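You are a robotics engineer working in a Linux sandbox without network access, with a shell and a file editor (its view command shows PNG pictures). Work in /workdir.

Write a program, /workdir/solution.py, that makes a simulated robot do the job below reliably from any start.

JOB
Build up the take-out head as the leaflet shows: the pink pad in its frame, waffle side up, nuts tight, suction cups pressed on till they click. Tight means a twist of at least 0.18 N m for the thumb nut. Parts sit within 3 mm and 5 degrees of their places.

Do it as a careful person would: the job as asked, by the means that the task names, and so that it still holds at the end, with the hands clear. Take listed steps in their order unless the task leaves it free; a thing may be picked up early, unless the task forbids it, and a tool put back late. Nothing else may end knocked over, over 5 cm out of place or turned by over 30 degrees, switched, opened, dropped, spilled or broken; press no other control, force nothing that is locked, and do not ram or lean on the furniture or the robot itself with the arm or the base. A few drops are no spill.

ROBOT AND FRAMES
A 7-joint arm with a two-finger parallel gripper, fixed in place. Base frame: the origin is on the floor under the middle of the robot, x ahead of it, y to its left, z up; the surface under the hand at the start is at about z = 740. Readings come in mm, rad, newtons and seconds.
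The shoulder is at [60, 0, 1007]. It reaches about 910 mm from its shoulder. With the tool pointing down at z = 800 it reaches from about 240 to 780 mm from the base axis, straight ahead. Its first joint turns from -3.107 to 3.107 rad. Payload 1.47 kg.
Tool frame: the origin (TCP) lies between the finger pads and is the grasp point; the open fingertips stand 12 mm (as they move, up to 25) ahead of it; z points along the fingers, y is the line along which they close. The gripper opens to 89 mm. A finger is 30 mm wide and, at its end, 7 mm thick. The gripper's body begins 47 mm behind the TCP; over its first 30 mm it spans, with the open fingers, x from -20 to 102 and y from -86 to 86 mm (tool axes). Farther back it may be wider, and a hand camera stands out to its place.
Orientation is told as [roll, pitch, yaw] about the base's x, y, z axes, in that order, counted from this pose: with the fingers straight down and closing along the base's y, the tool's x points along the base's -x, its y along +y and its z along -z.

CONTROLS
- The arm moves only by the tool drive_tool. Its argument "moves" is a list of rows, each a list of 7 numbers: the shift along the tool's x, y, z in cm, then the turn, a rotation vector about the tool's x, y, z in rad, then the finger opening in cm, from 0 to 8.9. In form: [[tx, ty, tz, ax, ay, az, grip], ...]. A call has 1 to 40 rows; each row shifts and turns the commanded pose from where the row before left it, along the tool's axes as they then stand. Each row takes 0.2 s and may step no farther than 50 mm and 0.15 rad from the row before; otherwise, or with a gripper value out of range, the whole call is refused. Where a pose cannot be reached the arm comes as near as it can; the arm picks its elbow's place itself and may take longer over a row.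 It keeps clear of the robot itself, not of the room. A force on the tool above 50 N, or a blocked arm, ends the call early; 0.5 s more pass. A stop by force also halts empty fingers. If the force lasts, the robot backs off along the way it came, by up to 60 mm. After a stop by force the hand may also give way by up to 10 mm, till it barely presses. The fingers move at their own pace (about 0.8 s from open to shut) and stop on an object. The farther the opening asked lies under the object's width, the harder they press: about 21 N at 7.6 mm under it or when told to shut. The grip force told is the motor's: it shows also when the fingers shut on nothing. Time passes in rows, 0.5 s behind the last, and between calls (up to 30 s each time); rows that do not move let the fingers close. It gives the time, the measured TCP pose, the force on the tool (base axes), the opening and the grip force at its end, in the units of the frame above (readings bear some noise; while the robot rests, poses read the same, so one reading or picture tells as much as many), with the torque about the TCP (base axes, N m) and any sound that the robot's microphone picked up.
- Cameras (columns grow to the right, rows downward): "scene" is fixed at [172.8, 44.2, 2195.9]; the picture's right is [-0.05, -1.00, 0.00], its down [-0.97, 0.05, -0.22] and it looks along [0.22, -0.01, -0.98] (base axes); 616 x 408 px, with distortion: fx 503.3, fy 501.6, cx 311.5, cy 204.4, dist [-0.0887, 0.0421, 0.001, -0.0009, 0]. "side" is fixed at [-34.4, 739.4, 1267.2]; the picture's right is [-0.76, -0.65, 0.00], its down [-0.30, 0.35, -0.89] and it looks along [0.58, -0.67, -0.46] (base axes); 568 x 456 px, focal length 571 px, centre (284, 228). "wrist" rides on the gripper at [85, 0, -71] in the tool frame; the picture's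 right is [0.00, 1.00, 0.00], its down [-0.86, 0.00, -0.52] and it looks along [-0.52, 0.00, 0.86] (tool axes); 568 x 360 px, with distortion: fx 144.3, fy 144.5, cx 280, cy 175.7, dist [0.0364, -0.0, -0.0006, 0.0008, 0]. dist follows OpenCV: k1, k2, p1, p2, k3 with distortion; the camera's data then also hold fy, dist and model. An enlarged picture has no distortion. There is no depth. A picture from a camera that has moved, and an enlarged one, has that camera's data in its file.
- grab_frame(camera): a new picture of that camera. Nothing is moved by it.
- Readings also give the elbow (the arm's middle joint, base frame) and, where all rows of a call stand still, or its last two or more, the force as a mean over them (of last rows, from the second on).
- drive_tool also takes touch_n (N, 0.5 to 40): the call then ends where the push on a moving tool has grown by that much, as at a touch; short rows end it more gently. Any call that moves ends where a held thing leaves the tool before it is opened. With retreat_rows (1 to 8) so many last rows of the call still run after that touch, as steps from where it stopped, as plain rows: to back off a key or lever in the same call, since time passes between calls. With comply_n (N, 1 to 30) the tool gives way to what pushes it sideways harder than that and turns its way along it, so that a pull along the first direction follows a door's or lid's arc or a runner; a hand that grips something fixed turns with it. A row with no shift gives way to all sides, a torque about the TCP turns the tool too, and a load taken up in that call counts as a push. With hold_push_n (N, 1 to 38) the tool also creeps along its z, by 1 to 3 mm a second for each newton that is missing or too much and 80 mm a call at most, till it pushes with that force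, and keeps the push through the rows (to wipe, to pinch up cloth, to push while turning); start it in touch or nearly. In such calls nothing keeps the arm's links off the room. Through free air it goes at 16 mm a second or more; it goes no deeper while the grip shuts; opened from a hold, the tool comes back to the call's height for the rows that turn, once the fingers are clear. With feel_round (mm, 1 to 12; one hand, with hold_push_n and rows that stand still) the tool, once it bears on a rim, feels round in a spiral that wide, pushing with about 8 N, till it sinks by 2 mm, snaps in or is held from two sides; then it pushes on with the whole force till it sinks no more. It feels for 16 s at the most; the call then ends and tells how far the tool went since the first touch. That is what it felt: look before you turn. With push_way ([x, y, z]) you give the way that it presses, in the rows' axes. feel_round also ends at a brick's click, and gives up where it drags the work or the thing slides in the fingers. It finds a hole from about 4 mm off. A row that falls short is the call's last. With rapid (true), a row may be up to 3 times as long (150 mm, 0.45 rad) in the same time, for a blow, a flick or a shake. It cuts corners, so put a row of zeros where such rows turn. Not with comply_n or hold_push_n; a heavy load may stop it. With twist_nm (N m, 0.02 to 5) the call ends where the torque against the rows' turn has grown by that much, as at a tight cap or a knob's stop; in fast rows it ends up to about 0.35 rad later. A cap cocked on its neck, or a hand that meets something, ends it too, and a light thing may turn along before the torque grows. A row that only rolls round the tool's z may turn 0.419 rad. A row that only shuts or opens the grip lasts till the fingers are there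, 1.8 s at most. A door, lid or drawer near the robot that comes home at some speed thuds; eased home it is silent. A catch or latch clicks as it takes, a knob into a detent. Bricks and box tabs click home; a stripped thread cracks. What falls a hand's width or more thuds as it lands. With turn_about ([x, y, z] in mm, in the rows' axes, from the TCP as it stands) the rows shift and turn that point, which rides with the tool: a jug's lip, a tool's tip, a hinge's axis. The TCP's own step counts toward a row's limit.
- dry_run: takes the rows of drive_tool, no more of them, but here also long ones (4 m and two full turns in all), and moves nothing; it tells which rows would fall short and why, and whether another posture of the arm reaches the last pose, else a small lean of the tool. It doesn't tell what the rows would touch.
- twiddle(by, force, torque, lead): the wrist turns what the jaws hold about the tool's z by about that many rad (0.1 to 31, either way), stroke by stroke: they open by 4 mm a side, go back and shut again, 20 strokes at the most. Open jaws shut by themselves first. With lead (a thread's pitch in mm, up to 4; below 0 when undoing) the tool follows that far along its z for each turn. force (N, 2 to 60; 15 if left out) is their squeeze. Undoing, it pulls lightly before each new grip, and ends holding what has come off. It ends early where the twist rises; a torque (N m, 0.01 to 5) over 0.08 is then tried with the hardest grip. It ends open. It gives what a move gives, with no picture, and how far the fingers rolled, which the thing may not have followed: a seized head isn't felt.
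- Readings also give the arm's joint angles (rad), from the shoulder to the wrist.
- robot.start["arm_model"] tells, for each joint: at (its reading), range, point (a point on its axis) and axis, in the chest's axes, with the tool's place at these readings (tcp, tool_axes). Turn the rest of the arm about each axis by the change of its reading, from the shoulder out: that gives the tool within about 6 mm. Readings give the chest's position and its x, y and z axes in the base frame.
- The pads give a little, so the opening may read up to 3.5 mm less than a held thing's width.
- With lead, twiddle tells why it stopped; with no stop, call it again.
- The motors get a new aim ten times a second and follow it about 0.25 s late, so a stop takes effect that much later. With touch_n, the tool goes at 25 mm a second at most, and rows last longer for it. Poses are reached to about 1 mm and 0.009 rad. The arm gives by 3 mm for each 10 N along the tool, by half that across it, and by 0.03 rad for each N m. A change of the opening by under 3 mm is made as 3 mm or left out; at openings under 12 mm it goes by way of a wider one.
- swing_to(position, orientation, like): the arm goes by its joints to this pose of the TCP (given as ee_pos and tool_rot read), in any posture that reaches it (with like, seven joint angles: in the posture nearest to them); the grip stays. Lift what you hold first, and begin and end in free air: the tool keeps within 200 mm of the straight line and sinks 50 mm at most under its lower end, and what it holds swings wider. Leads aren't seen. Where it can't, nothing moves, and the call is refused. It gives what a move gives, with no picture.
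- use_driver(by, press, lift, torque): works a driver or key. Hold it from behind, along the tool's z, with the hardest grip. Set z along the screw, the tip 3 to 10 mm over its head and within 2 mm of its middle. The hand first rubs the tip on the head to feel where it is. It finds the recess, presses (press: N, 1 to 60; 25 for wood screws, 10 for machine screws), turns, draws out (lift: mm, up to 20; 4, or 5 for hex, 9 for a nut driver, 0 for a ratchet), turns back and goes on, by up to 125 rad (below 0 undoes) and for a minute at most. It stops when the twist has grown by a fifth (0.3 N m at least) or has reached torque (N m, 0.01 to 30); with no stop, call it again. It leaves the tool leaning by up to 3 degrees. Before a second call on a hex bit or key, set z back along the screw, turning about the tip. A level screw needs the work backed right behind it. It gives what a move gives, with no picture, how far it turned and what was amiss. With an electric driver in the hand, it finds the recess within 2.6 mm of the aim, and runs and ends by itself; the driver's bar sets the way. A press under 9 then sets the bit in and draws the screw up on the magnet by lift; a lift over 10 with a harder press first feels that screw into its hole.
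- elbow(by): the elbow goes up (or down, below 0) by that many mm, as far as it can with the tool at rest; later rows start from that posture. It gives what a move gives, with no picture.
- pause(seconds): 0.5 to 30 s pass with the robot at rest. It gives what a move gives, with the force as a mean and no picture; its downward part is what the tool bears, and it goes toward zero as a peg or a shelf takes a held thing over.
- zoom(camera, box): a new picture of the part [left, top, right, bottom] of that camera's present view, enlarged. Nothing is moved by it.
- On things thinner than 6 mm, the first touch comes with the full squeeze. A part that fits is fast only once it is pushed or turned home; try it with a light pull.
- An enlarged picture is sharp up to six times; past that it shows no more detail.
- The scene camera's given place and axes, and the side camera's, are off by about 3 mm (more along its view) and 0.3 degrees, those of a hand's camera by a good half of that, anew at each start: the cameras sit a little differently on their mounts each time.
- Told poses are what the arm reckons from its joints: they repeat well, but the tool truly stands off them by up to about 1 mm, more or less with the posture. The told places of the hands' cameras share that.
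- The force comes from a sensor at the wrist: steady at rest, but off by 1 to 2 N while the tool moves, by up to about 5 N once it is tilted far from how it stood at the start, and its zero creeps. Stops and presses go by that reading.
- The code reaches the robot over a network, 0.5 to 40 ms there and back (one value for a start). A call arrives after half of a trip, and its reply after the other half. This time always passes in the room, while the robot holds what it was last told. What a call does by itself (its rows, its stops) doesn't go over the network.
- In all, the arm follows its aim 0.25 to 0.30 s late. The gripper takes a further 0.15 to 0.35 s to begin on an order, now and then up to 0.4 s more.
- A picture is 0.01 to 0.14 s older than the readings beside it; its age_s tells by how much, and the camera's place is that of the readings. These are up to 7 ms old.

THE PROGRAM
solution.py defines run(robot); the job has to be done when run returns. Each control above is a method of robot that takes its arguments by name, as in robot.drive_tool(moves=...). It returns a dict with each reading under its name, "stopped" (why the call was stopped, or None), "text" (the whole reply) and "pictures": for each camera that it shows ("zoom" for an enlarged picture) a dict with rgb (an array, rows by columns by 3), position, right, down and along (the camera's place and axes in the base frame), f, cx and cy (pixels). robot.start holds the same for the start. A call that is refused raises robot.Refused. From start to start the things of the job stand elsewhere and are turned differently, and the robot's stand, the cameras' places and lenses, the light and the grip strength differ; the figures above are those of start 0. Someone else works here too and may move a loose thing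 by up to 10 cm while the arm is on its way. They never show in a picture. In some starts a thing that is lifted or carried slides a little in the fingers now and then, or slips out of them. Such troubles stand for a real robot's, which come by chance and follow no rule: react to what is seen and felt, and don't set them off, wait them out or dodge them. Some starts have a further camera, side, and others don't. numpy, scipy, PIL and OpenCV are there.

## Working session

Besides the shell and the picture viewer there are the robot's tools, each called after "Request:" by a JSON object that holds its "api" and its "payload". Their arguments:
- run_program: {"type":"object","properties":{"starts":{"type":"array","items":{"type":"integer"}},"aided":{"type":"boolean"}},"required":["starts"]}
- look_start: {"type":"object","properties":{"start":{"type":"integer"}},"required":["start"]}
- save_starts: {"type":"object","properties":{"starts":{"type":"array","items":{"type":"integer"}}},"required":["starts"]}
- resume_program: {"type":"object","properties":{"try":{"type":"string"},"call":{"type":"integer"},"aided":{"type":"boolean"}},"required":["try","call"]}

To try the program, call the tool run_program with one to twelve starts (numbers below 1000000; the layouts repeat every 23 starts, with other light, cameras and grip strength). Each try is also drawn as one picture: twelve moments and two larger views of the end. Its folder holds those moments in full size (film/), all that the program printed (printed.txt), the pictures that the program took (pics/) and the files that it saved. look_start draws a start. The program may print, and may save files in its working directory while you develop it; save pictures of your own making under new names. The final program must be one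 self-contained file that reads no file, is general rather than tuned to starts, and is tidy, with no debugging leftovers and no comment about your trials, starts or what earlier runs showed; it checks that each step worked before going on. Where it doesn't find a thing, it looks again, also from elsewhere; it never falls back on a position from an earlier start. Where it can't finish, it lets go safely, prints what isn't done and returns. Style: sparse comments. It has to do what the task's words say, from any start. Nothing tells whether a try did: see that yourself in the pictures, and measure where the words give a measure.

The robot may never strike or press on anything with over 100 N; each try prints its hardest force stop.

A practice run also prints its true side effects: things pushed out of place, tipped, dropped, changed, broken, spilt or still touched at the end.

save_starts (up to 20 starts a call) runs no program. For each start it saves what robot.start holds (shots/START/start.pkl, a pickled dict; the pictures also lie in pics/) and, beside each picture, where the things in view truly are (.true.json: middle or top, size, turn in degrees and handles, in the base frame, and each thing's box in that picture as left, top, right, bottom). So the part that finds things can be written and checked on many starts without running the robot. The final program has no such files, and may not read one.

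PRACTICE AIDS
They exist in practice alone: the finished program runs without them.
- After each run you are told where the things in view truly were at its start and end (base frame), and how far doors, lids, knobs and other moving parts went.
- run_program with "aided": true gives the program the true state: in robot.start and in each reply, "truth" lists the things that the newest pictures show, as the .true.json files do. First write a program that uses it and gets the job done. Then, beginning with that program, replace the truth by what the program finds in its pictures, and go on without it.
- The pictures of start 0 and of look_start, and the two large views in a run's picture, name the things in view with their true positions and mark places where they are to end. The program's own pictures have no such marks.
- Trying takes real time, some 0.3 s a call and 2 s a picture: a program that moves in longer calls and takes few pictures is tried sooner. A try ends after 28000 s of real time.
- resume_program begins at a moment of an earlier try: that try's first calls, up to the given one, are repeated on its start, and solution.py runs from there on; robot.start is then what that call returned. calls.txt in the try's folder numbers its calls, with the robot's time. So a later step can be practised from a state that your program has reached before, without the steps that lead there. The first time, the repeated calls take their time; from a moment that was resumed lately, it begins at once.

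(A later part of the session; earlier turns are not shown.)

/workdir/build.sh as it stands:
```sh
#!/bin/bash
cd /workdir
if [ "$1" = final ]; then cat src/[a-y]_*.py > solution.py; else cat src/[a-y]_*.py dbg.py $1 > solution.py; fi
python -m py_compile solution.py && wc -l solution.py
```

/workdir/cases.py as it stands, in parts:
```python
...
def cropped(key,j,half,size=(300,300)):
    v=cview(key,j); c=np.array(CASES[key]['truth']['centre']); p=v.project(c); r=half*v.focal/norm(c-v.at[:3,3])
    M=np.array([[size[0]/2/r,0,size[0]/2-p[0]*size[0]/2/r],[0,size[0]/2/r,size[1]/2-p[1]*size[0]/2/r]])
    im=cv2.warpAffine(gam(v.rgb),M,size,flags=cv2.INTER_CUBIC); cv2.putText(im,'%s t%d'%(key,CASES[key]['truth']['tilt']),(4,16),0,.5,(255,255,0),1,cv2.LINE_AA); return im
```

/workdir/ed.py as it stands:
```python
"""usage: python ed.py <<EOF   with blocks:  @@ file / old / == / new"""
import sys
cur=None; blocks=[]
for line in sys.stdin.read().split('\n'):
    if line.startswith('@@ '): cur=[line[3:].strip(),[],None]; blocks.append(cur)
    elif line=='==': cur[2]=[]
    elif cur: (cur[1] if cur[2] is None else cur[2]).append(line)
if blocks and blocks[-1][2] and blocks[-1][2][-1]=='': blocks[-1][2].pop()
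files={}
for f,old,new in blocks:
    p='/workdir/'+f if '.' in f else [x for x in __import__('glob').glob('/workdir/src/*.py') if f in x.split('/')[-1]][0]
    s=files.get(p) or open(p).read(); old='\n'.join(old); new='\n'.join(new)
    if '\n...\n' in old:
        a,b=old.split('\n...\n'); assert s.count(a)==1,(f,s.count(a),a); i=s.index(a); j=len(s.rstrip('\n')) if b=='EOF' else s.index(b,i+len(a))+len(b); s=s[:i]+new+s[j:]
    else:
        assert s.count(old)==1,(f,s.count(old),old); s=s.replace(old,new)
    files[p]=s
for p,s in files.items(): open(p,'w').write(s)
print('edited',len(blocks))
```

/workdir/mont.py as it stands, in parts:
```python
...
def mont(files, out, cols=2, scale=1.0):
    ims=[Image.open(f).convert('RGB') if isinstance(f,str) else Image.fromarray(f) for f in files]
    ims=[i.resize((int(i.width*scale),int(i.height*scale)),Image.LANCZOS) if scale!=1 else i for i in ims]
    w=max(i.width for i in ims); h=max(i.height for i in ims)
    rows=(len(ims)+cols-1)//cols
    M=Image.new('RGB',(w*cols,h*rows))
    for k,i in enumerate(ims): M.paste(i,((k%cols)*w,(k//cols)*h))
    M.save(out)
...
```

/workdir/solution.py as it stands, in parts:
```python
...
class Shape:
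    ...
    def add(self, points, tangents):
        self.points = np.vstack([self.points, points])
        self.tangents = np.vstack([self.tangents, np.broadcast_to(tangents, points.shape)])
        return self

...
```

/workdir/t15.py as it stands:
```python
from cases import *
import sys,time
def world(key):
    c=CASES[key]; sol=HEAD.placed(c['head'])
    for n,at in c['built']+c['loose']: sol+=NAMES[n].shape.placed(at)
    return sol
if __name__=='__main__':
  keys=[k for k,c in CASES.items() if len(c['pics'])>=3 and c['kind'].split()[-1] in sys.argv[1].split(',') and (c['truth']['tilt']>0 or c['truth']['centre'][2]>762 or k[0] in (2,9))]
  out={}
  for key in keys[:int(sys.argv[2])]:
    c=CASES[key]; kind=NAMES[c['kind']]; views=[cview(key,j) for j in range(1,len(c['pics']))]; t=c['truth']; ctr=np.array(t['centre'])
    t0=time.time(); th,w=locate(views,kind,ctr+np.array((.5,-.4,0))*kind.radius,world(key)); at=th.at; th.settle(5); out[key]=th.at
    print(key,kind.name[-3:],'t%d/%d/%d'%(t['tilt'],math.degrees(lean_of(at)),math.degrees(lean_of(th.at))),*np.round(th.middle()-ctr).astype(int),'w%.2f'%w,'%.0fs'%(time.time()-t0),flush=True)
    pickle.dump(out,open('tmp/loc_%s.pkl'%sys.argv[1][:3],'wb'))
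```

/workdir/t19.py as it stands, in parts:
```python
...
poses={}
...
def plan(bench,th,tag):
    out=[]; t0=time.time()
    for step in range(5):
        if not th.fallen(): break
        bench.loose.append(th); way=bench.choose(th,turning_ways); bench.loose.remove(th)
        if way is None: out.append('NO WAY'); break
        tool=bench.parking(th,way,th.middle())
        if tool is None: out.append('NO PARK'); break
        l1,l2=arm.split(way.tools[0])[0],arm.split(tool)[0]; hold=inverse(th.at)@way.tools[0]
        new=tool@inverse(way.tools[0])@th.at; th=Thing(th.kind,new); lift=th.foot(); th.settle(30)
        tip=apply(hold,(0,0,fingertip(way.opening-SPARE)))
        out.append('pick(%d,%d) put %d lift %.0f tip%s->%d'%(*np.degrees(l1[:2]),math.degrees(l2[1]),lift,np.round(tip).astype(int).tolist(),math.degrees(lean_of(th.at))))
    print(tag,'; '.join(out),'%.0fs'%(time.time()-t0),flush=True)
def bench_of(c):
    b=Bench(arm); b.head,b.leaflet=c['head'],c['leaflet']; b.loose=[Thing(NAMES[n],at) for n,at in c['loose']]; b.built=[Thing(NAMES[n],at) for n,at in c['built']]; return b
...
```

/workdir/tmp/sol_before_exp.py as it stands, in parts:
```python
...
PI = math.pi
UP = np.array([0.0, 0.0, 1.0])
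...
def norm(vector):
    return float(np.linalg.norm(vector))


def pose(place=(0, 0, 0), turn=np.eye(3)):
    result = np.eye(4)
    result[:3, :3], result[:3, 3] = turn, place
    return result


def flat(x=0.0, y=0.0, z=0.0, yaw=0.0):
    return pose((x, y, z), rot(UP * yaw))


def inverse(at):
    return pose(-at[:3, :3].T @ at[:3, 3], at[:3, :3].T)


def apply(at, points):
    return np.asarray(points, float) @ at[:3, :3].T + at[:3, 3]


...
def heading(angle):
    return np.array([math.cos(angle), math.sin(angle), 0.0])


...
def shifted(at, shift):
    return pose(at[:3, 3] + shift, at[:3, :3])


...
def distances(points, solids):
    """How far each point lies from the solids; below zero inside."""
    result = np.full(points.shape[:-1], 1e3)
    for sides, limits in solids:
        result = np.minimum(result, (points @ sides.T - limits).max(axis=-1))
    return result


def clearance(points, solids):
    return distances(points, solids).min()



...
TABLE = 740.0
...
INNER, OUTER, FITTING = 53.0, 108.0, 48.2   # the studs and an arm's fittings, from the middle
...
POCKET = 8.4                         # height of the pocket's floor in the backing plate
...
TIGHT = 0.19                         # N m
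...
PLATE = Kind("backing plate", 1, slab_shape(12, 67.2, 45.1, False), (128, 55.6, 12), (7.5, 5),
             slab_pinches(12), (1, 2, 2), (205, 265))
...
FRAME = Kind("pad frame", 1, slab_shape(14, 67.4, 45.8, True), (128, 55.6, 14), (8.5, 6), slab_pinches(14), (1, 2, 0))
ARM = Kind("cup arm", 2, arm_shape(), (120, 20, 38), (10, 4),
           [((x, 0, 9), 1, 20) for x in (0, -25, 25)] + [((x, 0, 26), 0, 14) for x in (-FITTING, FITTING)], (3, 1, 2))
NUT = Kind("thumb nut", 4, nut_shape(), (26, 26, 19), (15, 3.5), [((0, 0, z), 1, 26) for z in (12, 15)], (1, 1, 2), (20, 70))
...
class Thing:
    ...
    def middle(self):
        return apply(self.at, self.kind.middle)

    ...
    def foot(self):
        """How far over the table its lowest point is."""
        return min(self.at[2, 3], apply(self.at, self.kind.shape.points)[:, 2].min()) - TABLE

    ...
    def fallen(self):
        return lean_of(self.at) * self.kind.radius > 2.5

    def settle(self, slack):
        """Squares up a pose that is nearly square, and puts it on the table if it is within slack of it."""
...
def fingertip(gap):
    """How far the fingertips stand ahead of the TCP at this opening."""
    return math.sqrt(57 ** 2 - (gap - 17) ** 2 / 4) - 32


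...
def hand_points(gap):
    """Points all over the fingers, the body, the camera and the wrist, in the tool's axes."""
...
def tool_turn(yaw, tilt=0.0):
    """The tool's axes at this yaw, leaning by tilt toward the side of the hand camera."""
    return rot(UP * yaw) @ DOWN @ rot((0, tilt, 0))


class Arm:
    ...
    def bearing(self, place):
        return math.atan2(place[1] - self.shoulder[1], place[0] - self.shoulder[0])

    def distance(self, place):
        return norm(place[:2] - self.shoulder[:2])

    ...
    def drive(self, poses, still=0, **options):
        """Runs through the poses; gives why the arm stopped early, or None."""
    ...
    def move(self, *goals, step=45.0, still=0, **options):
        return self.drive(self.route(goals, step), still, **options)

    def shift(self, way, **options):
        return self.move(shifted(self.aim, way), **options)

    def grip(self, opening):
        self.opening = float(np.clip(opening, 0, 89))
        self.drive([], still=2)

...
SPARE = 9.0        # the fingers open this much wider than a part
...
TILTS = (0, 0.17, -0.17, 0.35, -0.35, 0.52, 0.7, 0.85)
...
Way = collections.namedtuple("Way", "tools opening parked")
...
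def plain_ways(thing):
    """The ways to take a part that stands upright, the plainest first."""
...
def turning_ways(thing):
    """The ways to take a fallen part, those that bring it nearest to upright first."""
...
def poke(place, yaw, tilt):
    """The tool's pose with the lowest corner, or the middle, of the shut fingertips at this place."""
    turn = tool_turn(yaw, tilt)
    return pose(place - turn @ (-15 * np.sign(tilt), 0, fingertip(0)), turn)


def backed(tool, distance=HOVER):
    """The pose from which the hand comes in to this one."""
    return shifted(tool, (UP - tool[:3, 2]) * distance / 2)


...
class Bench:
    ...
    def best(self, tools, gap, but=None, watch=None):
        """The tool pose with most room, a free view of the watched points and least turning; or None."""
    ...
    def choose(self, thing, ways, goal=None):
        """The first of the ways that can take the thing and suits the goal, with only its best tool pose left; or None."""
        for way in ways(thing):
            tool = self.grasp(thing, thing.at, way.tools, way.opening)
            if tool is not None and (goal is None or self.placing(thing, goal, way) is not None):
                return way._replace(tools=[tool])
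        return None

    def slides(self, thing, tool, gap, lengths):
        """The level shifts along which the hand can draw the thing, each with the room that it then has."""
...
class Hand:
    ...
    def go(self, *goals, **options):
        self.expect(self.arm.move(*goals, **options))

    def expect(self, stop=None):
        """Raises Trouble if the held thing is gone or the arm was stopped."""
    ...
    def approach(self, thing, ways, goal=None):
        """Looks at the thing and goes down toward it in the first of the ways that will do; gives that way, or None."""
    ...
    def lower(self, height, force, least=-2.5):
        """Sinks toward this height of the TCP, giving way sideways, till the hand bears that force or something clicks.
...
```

```bash
cd /workdir; export OMP_NUM_THREADS=1; python ed.py <<'EOT'
@@ job
    def tighten(self, seat, tool):
...
        return max(twists) >= TIGHT
==
    def tighten(self, seat, tool):
        """Turns the nut on, the fingers slipping round it, till it has twice borne the twist; False if it still runs."""
        arm, twists = self.arm, []
        for stroke in range(12):
            self.go(tool)
            zero = arm.twist
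            arm.grip(0)
            for angle in np.arange(6) * 0.15 + stroke % 3 * 0.04:
                self.expect(arm.drive([seat @ flat(yaw=-angle - 0.05 * k) @ inverse(seat) @ tool for k in (1, 2, 3)]))
                twists.append(arm.twist - zero)
            arm.grip(NUT.width + SPARE)
            seated = max(twists[-6:]) > TIGHT / 2
            if not seated or sorted(twists)[-2] >= TIGHT:
                break
        else:
            print(f"The fingers slip round a nut at {max(twists):.2f} N m; it may not be tight.")
        self.go(tool)
        return seated
@@ bench
    if kind.round:
        ball = flat(*thing.middle()[:2], TABLE + thing.foot())
...
            yield Way([ball @ flat(yaw=turn) @ hold for turn in kind.turns], kind.width + SPARE, hold)
==


def any_ways(thing):
    """The ways to take a part however it lies; a fallen round one is taken like a ball if it can't be turned."""
    kind = thing.kind
    yield from turning_ways(thing) if thing.fallen() else plain_ways(thing)
    if thing.fallen() and kind.round:
        ball = flat(*thing.middle()[:2], TABLE + thing.foot())
        for hold in (hold_of(CUP, tilt) for tilt in TILTS[:-1]):
            yield Way([ball @ flat(yaw=turn) @ hold for turn in kind.turns], kind.width + SPARE, hold)
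@@ bench
    def handles(self, thing):
...
            yield Way(tools, 24 if thing.kind is ARM else 0, None)
==
    def handles(self, thing):
        """The ways to drag a part: by a fitting of an arm, in a slab's recess, or else by pressing on its top."""
        hooked = None if thing.fallen() else thing.kind
        rays = [apply(thing.at, point) + np.outer(np.arange(130), UP) for point, _, _ in thing.kind.pinches[-2:]]
        tops = [ray[distances(ray, thing.solids()) < 0.5][-1] for ray in rays]
        for tilt in (tilt for tilt in TILTS if tilt >= 0):
            tools = []
            for yaw in self.arm.bearing(thing.middle()) + PI + np.arange(-8, 9) * 0.3:
                if hooked is ARM:
                    turn, height = tool_turn(yaw, tilt), 17 + 11 * math.tan(min(tilt, 0.7))
                    tools += [pose(apply(thing.at, (x, 0, height)) - turn[:, 2] * fingertip(14), turn)
                              for x in (-FITTING, FITTING)]
                elif hooked in (PLATE, FRAME):
                    floor, lead = POCKET if hooked is PLATE else 2, heading(yaw) * max(0, 15 - 19 * tilt) * (tilt > 0)
                    tools += [poke(apply(thing.at, (x, 0, floor)) + lead, yaw, tilt) for x in ((0, -12, 12) if tilt > 0.6 else (0,))]
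                else:
                    tools += [poke(top, yaw, tilt) for top in tops]
            yield Way(tools, 24 if hooked is ARM else 0, None)
@@ bench
        solids, places = self.solids(), [np.array([x, y, TABLE]) for x in range(340, 581, 30) for y in range(-240, 421, 30)]
...
            if tool is not None:
                return tool
==
        solids, places = self.solids(), [np.array([x, y, TABLE]) for x in range(340, 581, 30) for y in range(-240, 421, 30)]
        held, space = inverse(way.tools[0]) @ thing.at, thing.kind.length / 2 + (120 if thing.fallen() else 70)

        def cost(place):
            crowding = max(0, space - clearance(place + np.outer((5, 25), UP), solids))
            return 8 * crowding + 8 * max(0, self.arm.distance(place) - 600) + norm(place[:2] - near[:2])

        def can_go_on(tool):
            after = Thing(thing.kind, tool @ held).settle(30)
            return not after.fallen() or self.choose(after, turning_ways)

        for rank, place in enumerate(sorted(places, key=cost)[:60]):
            tools = [flat(*place, yaw) @ way.parked for yaw in np.arange(12) * PI / 6]
            if thing.fallen():
                # leaning sideways leaves the part well placed for its next quarter turn
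                tools = [tool for tool in tools if abs(tool[:3, 1] @ heading(self.arm.bearing(place))) > 0.8]
            tool = self.best(tools, way.opening)
            if tool is not None and (rank > 15 or can_go_on(tool)):
                return tool
@@ hand
        way = self.approach(thing, turning_ways if fallen else plain_ways, goal)
==
        way = self.approach(thing, any_ways, goal)
@@ hand
        """Draws a long part along the table to where it can be taken."""
==
        """Draws a part along the table to where it can be taken."""
@@ hand
        way = self.approach(thing, bench.handles) if thing.kind in (PLATE, FRAME, ARM) and not thing.fallen() else None
==
        way = self.approach(thing, bench.handles)
@@ hand
        if thing.kind is PLATE:
...
        arm.grip(way.opening)
==
        if thing.kind in (FRAME, ARM) and not thing.fallen():
            self.go(tool, step=5, touch_n=5)
            arm.grip(0)
        else:
            self.go(backed(tool, 8), step=5, touch_n=5)
            self.lower(tool[2, 3] - 1, 2.0 if thing.kind is PLATE else 5.0, -6)
        slack = shift / norm(shift) * (not way.opening)
        stop = arm.shift(shift + 12 * slack, step=5, touch_n=14)
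        thing.at = shifted(thing.at, shift * ((arm.at - tool)[:3, 3] @ shift / (shift @ shift) if stop else 1))
        arm.move(shifted(arm.at, -2 * slack))
        arm.grip(way.opening)
EOT
sed -i 's/way=bench.choose(th,turning_ways)/way=bench.choose(th,any_ways)/' t19.py
python - <<'EOF'
s=open('/workdir/t19.py').read()
s=s.replace("        if way is None: out.append('NO WAY'); break\n","""        if way is None:
            bench.loose.append(th); way=bench.choose(th,bench.handles); out.append('DRAG %s'%(way and (np.round(apply(way.tools[0],(0,0,25))-th.middle()).tolist(),len(list(bench.slides(th,way.tools[0],way.opening,range(30,241,30))))),)); break
""")
open('/workdir/t19.py','w').write(s)
EOF
./build.sh; time python t19.py 2>&1 | cut -c1-200
```

```text
edited 8
1782 solution.py
(0, 2) cup t179 r654 pick(0,60) put -29 lift 3 tip[6, 3, 5]->90; pick(0,-29) put 60 lift 2 tip[4, 0, 13]->0 0s
(0, 4) cup t71 r652 pick(0,-11) put 60 lift 0 tip[6, 0, 15]->0 0s
(0, 5) nut t180 r493 pick(0,60) put -29 lift 5 tip[-4, 7, 3]->90; pick(0,-29) put 60 lift 1 tip[2, 0, 14]->0 0s
(0, 6) cup t70 r418 pick(0,52) put -18 lift 0 tip[-5, 0, 7]->0 0s
(1, 3) nut t180 r482 pick(0,0) put 0 lift 0 tip[0, 0, 15]->180; pick(0,60) put -29 lift 5 tip[-8, 0, 3]->90; pick(0,59) put -30 lift -0 tip[-4, 0, 10]->0 1s
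(1, 4) cup t68 r784 pick(0,50) put -18 lift 0 tip[-5, 0, 7]->0 0s
(1, 5) nut t90 r584 pick(0,59) put -30 lift -0 tip[-4, 0, 10]->0 0s
(1, 6) cup t180 r629 pick(0,60) put -29 lift 3 tip[3, -6, 5]->90; pick(0,-29) put 60 lift 2 tip[4, 0, 13]->0 0s
(2, 5) cup t71 r465 pick(0,53) put -18 lift 0 tip[-5, 0, 7]->0 0s
(2, 7) cup t71 r449 pick(0,53) put -18 lift 0 tip[-5, 0, 7]->0 0s
(2, 9) cup t70 r452 pick(0,52) put -18 lift 0 tip[-5, 0, 7]->0 0s
(3, 4) cup t180 r428 pick(0,60) put -29 lift 3 tip[-6, -3, 5]->90; pick(0,-29) put 60 lift 2 tip[4, 0, 13]->0 0s
(3, 5) nut t34 r611 pick(0,-28) put 5 lift -0 tip[1, 0, 4]->0 0s
(4, 3) nut t179 r595 pick(0,59) put -29 lift 5 tip[-8, 0, 3]->90; pick(0,59) put -30 lift 0 tip[-4, 0, 10]->0 0s
(4, 4) cup t70 r395 pick(0,52) put -18 lift 0 tip[-5, 0, 7]->0 0s
(4, 5) nut t180 r557 pick(0,59) put -29 lift 5 tip[4, 7, 3]->90; pick(0,59) put -30 lift 0 tip[-4, 0, 10]->0 0s
(4, 6) cup t68 r468 pick(0,-14) put 53 lift 1 tip[4, 0, 13]->0 0s
(5, 1) nut t16 r624 pick(0,22) put 5 lift 0 tip[-7, 0, 5]->0 3s
(5, 2) cup t69 r722 pick(0,39) put -30 lift 0 tip[1, 0, 10]->0 1s
(6, 4) cup t70 r442 pick(0,52) put -18 lift 0 tip[-5, 0, 7]->0 0s
(6, 6) cup t71 r641 pick(0,-17) put 53 lift 0 tip[7, 0, 15]->0 0s
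(6, 7) nut t179 r483 pick(0,60) put -29 lift 5 tip[7, 4, 3]->90; pick(0,60) put -30 lift 0 tip[-4, 0, 10]->0 0s
(6, 8) cup t180 r575 pick(0,60) put -29 lift 3 tip[-3, -6, 5]->90; pick(0,-29) put 60 lift 2 tip[4, 0, 13]->0 0s
(7, 2) nut t180 r472 pick(0,59) put -29 lift 5 tip[0, 8, 3]->90; pick(0,60) put -30 lift 0 tip[-4, 0, 10]->0 0s
(7, 3) cup t180 r544 pick(0,60) put -29 lift 3 tip[-6, -3, 5]->90; pick(0,-29) put 60 lift 2 tip[4, 0, 13]->0 0s
(7, 4) nut t179 r530 pick(0,60) put -29 lift 5 tip[8, 0, 3]->90; pick(0,59) put -30 lift -0 tip[-4, 0, 10]->0 0s
(0, 0) ame t90 r519 DRAG ([-1.0, -45.0, 27.0], 0) 22s
(1, 0) ame t11 r495 DRAG ([0.0, -45.0, 7.0], 1) 3s
(2, 0) ate t164 r497 pick(0,-32) put 41 lift 0 tip[-8, 0, 13]->90; pick(0,-48) put 41 lift -0 tip[-11, 0, 12]->0 1s
(2, 2) pad t180 r534 pick(0,59) put -29 lift 0 tip[-14, 0, 11]->90; pick(0,-29) put 60 lift 0 tip[-14, 0, 15]->0 1s
(4, 0) ame t7 r513 pick(6,-4) put 0 lift 0 tip[0, 0, 2]->0 0s
real	0m38.619s
user	0m38.164s
sys	0m0.055s
```

```bash
cd /workdir; export OMP_NUM_THREADS=1; cat > t20.py <<'EOF'
from t19 import *
ims=[]
for key in ((0,0),(1,0)):
    c=CASES[key]; b=bench_of(c); th=Thing(FRAME,poses[key]); b.loose.append(th)
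    print((inverse(b.head)@th.at).round(2)[:3]); way=b.choose(th,b.handles)
    pts=apply(th.at,th.kind.shape.points[::3]); print(clearance(pts,b.solids(th)),clearance(apply(way.tools[0],hand_points(0)),b.solids(th)))
    for a in range(0,16,2): print(a,[round(clearance(pts+heading(a*PI/8)*l,b.solids(th)),1) for l in (6,12,18,24,30,60)])
    ims+=[cropped(key,j,130) for j in (0,1,2)]
mont(ims,'tmp/a.png',3)
EOF
python t20.py
```

```text
[[ 1.000e+00  0.000e+00  2.000e-02  6.210e+00]
 [-2.000e-02 -0.000e+00  1.000e+00  4.058e+01]
 [ 0.000e+00 -1.000e+00  0.000e+00  3.567e+01]]
0.3171107873014307 15.782535984934611
0 [np.float64(0.3), np.float64(-0.5), np.float64(-5.3), np.float64(-5.7), np.float64(-8.9), np.float64(-9.2)]
2 [np.float64(0.3), np.float64(0.3), np.float64(-1.1), np.float64(-5.1), np.float64(-5.7), np.float64(-11.3)]
4 [np.float64(0.3), np.float64(0.3), np.float64(0.3), np.float64(0.3), np.float64(0.3), np.float64(0.3)]
6 [np.float64(0.3), np.float64(0.3), np.float64(0.3), np.float64(2.1), np.float64(6.3), np.float64(27.5)]
8 [np.float64(0.3), np.float64(0.3), np.float64(2.9), np.float64(8.8), np.float64(14.8), np.float64(17.0)]
10 [np.float64(0.3), np.float64(0.3), np.float64(0.3), np.float64(1.9), np.float64(6.1), np.float64(27.1)]
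12 [np.float64(0.3), np.float64(0.3), np.float64(0.3), np.float64(0.3), np.float64(0.3), np.float64(0.3)]
14 [np.float64(0.3), np.float64(0.3), np.float64(-1.3), np.float64(-5.3), np.float64(-5.8), np.float64(-10.7)]
[[ 1.000e+00 -1.000e-02  0.000e+00  1.064e+01]
 [ 1.000e-02  9.800e-01  2.100e-01  6.471e+01]
 [-0.000e+00 -2.100e-01  9.800e-01  6.070e+00]]
0.5625737844743526 11.57386630397616
0 [np.float64(-0.3), np.float64(-1.6), np.float64(-4.3), np.float64(-6.1), np.float64(-10.1), np.float64(-4.3)]
2 [np.float64(-0.1), np.float64(-1.0), np.float64(-1.7), np.float64(-4.3), np.float64(-4.3), np.float64(-10.0)]
4 [np.float64(0.6), np.float64(0.6), np.float64(0.6), np.float64(0.6), np.float64(0.6), np.float64(0.6)]
6 [np.float64(1.1), np.float64(2.4), np.float64(-1.3), np.float64(-5.9), np.float64(-6.9), np.float64(-5.4)]
8 [np.float64(1.7), np.float64(0.5), np.float64(-4.1), np.float64(-6.9), np.float64(-3.4), np.float64(-6.7)]
10 [np.float64(1.1), np.float64(2.4), np.float64(1.9), np.float64(-1.3), np.float64(-3.8), np.float64(-5.4)]
12 [np.float64(0.5), np.float64(0.4), np.float64(0.4), np.float64(0.4), np.float64(0.4), np.float64(0.4)]
14 [np.float64(-0.1), np.float64(-1.1), np.float64(-1.7), np.float64(-4.3), np.float64(-4.3), np.float64(-10.7)]
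```

View /workdir/tmp/a.png

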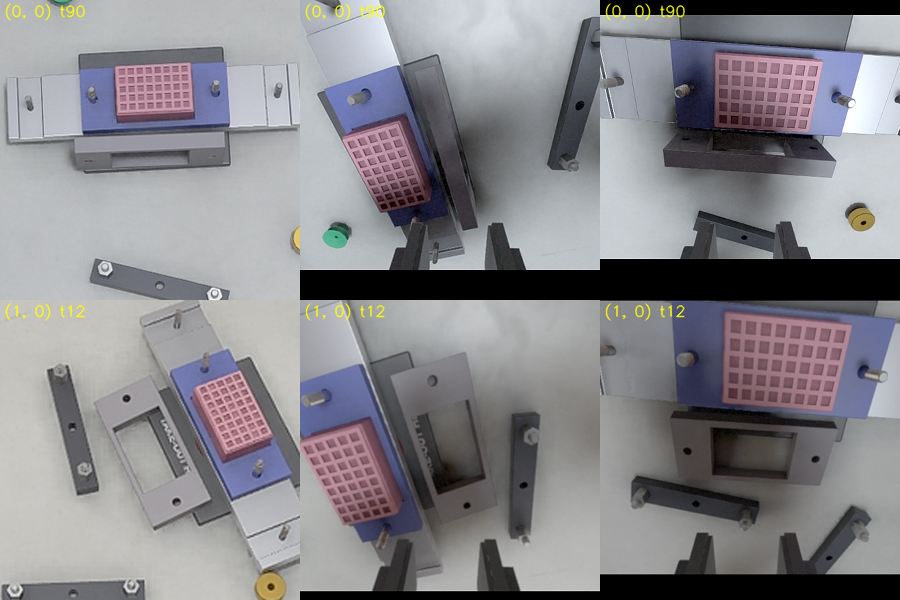

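```bash
cd /workdir; export OMP_NUM_THREADS=1; python ed.py <<'EOT'
@@ bench
        start = clearance(both, solids)
==
        start, gain = clearance(both, solids), 0 if thing.fallen() else 0.03
@@ bench
min(start - 0.3 + 0.03 * length, 6):
==
min(start - 0.3 + gain * length, 6):
EOT
cat > t20.py <<'EOF'
from t19 import *
for key in ((0,0),(1,0)):
    plan(bench_of(CASES[key]),Thing(FRAME,poses[key]),str(key))
EOF
python t20.py; ./build.sh; cat > t21.py <<'EOF'
import ast,sys,builtins
src=open('/workdir/solution.py').read(); tree=ast.parse(src)
import symtable
top=symtable.symtable(src,'s','exec'); known={s.get_name() for s in top.get_symbols() if s.is_assigned() or s.is_imported() or s.is_namespace()}|set(dir(builtins))
used=set()
def walk(t):
    for s in t.get_symbols():
        if s.is_global() and s.is_referenced():
            used.add(s.get_name())
            if s.get_name() not in known: print('UNDEFINED',s.get_name(),t.get_name())
        if t.get_type()=='function' and s.is_local() and not s.is_referenced() and s.get_name() not in ('_','self') and not any(s.get_name() in [x.get_name() for x in c.get_symbols()] for c in t.get_children()): print('unused local',s.get_name(),t.get_name())
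    for c in t.get_children(): walk(c)
walk(top)
print('unused globals',[n for n in known-set(dir(builtins))-used])
attrs={n.attr for n in ast.walk(tree) if isinstance(n,ast.Attribute) and isinstance(n.ctx,ast.Load)}
meths={f.name for c in ast.walk(tree) if isinstance(c,ast.ClassDef) for f in c.body if isinstance(f,ast.FunctionDef)}
stored={n.attr for n in ast.walk(tree) if isinstance(n,ast.Attribute) and isinstance(n.ctx,ast.Store)}
print('unused methods/attrs',(meths|stored)-attrs-{'__init__'})
own={n.attr for n in ast.walk(tree) if isinstance(n,ast.Attribute) and isinstance(n.ctx,ast.Load) and ((isinstance(n.value,ast.Name) and n.value.id in ('self','arm','bench','eyes','thing','kind','view','plan','job','way','nut','cup')) or (isinstance(n.value,ast.Attribute) and n.value.attr in ('arm','bench','eyes','thing','kind','way')))}
print('unknown attrs',own-meths-stored)
EOF
./build.sh final; python t21.py; ./build.sh
```

```text
edited 2
(0, 0) DRAG ([-1.0, -45.0, 27.0], 43) 24s
(1, 0) DRAG ([0.0, -45.0, 7.0], 17) 4s
1782 solution.py
1718 solution.py
unused local length outline
unused local width outline
unused local z outline
unused local x outline
unused local y outline
unused local at placed
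unused local height slab_pinches
unused local .0 genexpr
unused local gap hand_points
unused local .0 genexpr
unused local .0 genexpr
unused local .0 genexpr
unused local .0 genexpr
unused local here jacobian
unused local .0 genexpr
unused local .0 genexpr
unused local .0 genexpr
unused local .0 genexpr
unused local .0 genexpr
unused local .0 genexpr
unused local .0 genexpr
unused local between path
unused local .0 genexpr
unused local points look
unused local needed turning_holds
unused local ball any_ways
unused local .0 genexpr
unused local .0 genexpr
unused local but solids
unused local .0 genexpr
unused local .0 genexpr
unused local points headroom
unused local turn handles
unused local height handles
unused local floor handles
unused local lead handles
unused local .0 genexpr
unused local .0 genexpr
unused local .0 genexpr
unused local radius travel
unused local upright travel
unused local .0 genexpr
unused local .0 genexpr
unused local x scene_views
unused local y scene_views
unused local distance overlook
unused local tilt overlook
unused local .0 genexpr
unused local known suspects
unused local .0 genexpr
unused local .0 genexpr
unused local radius rub
unused local view find_leaflet
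unused local .0 genexpr
unused local .0 genexpr
unused local .0 genexpr
unused local push screw
unused local seat tighten
unused local angle tighten
unused local .0 genexpr
unused local tilt genexpr
unused local .0 genexpr
unused local ways clear_arms_way
unused globals ['run', 'wrap']
unused methods/attrs set()
unknown attrs {'parked', 'CELL', '_replace', 'tools'}
1782 solution.py
```

```bash
cd /workdir; python ed.py <<'EOT'
@@ geom
def wrap(angle, period=2 * PI):
    return (angle + period / 2) % period - period / 2


def norm
==
def norm
EOT
grep -n "wrap(" src/*.py; ./build.sh; rm -rf tmp/src_019; cp -r src tmp/src_019
```

```text
edited 1
1778 solution.py
```

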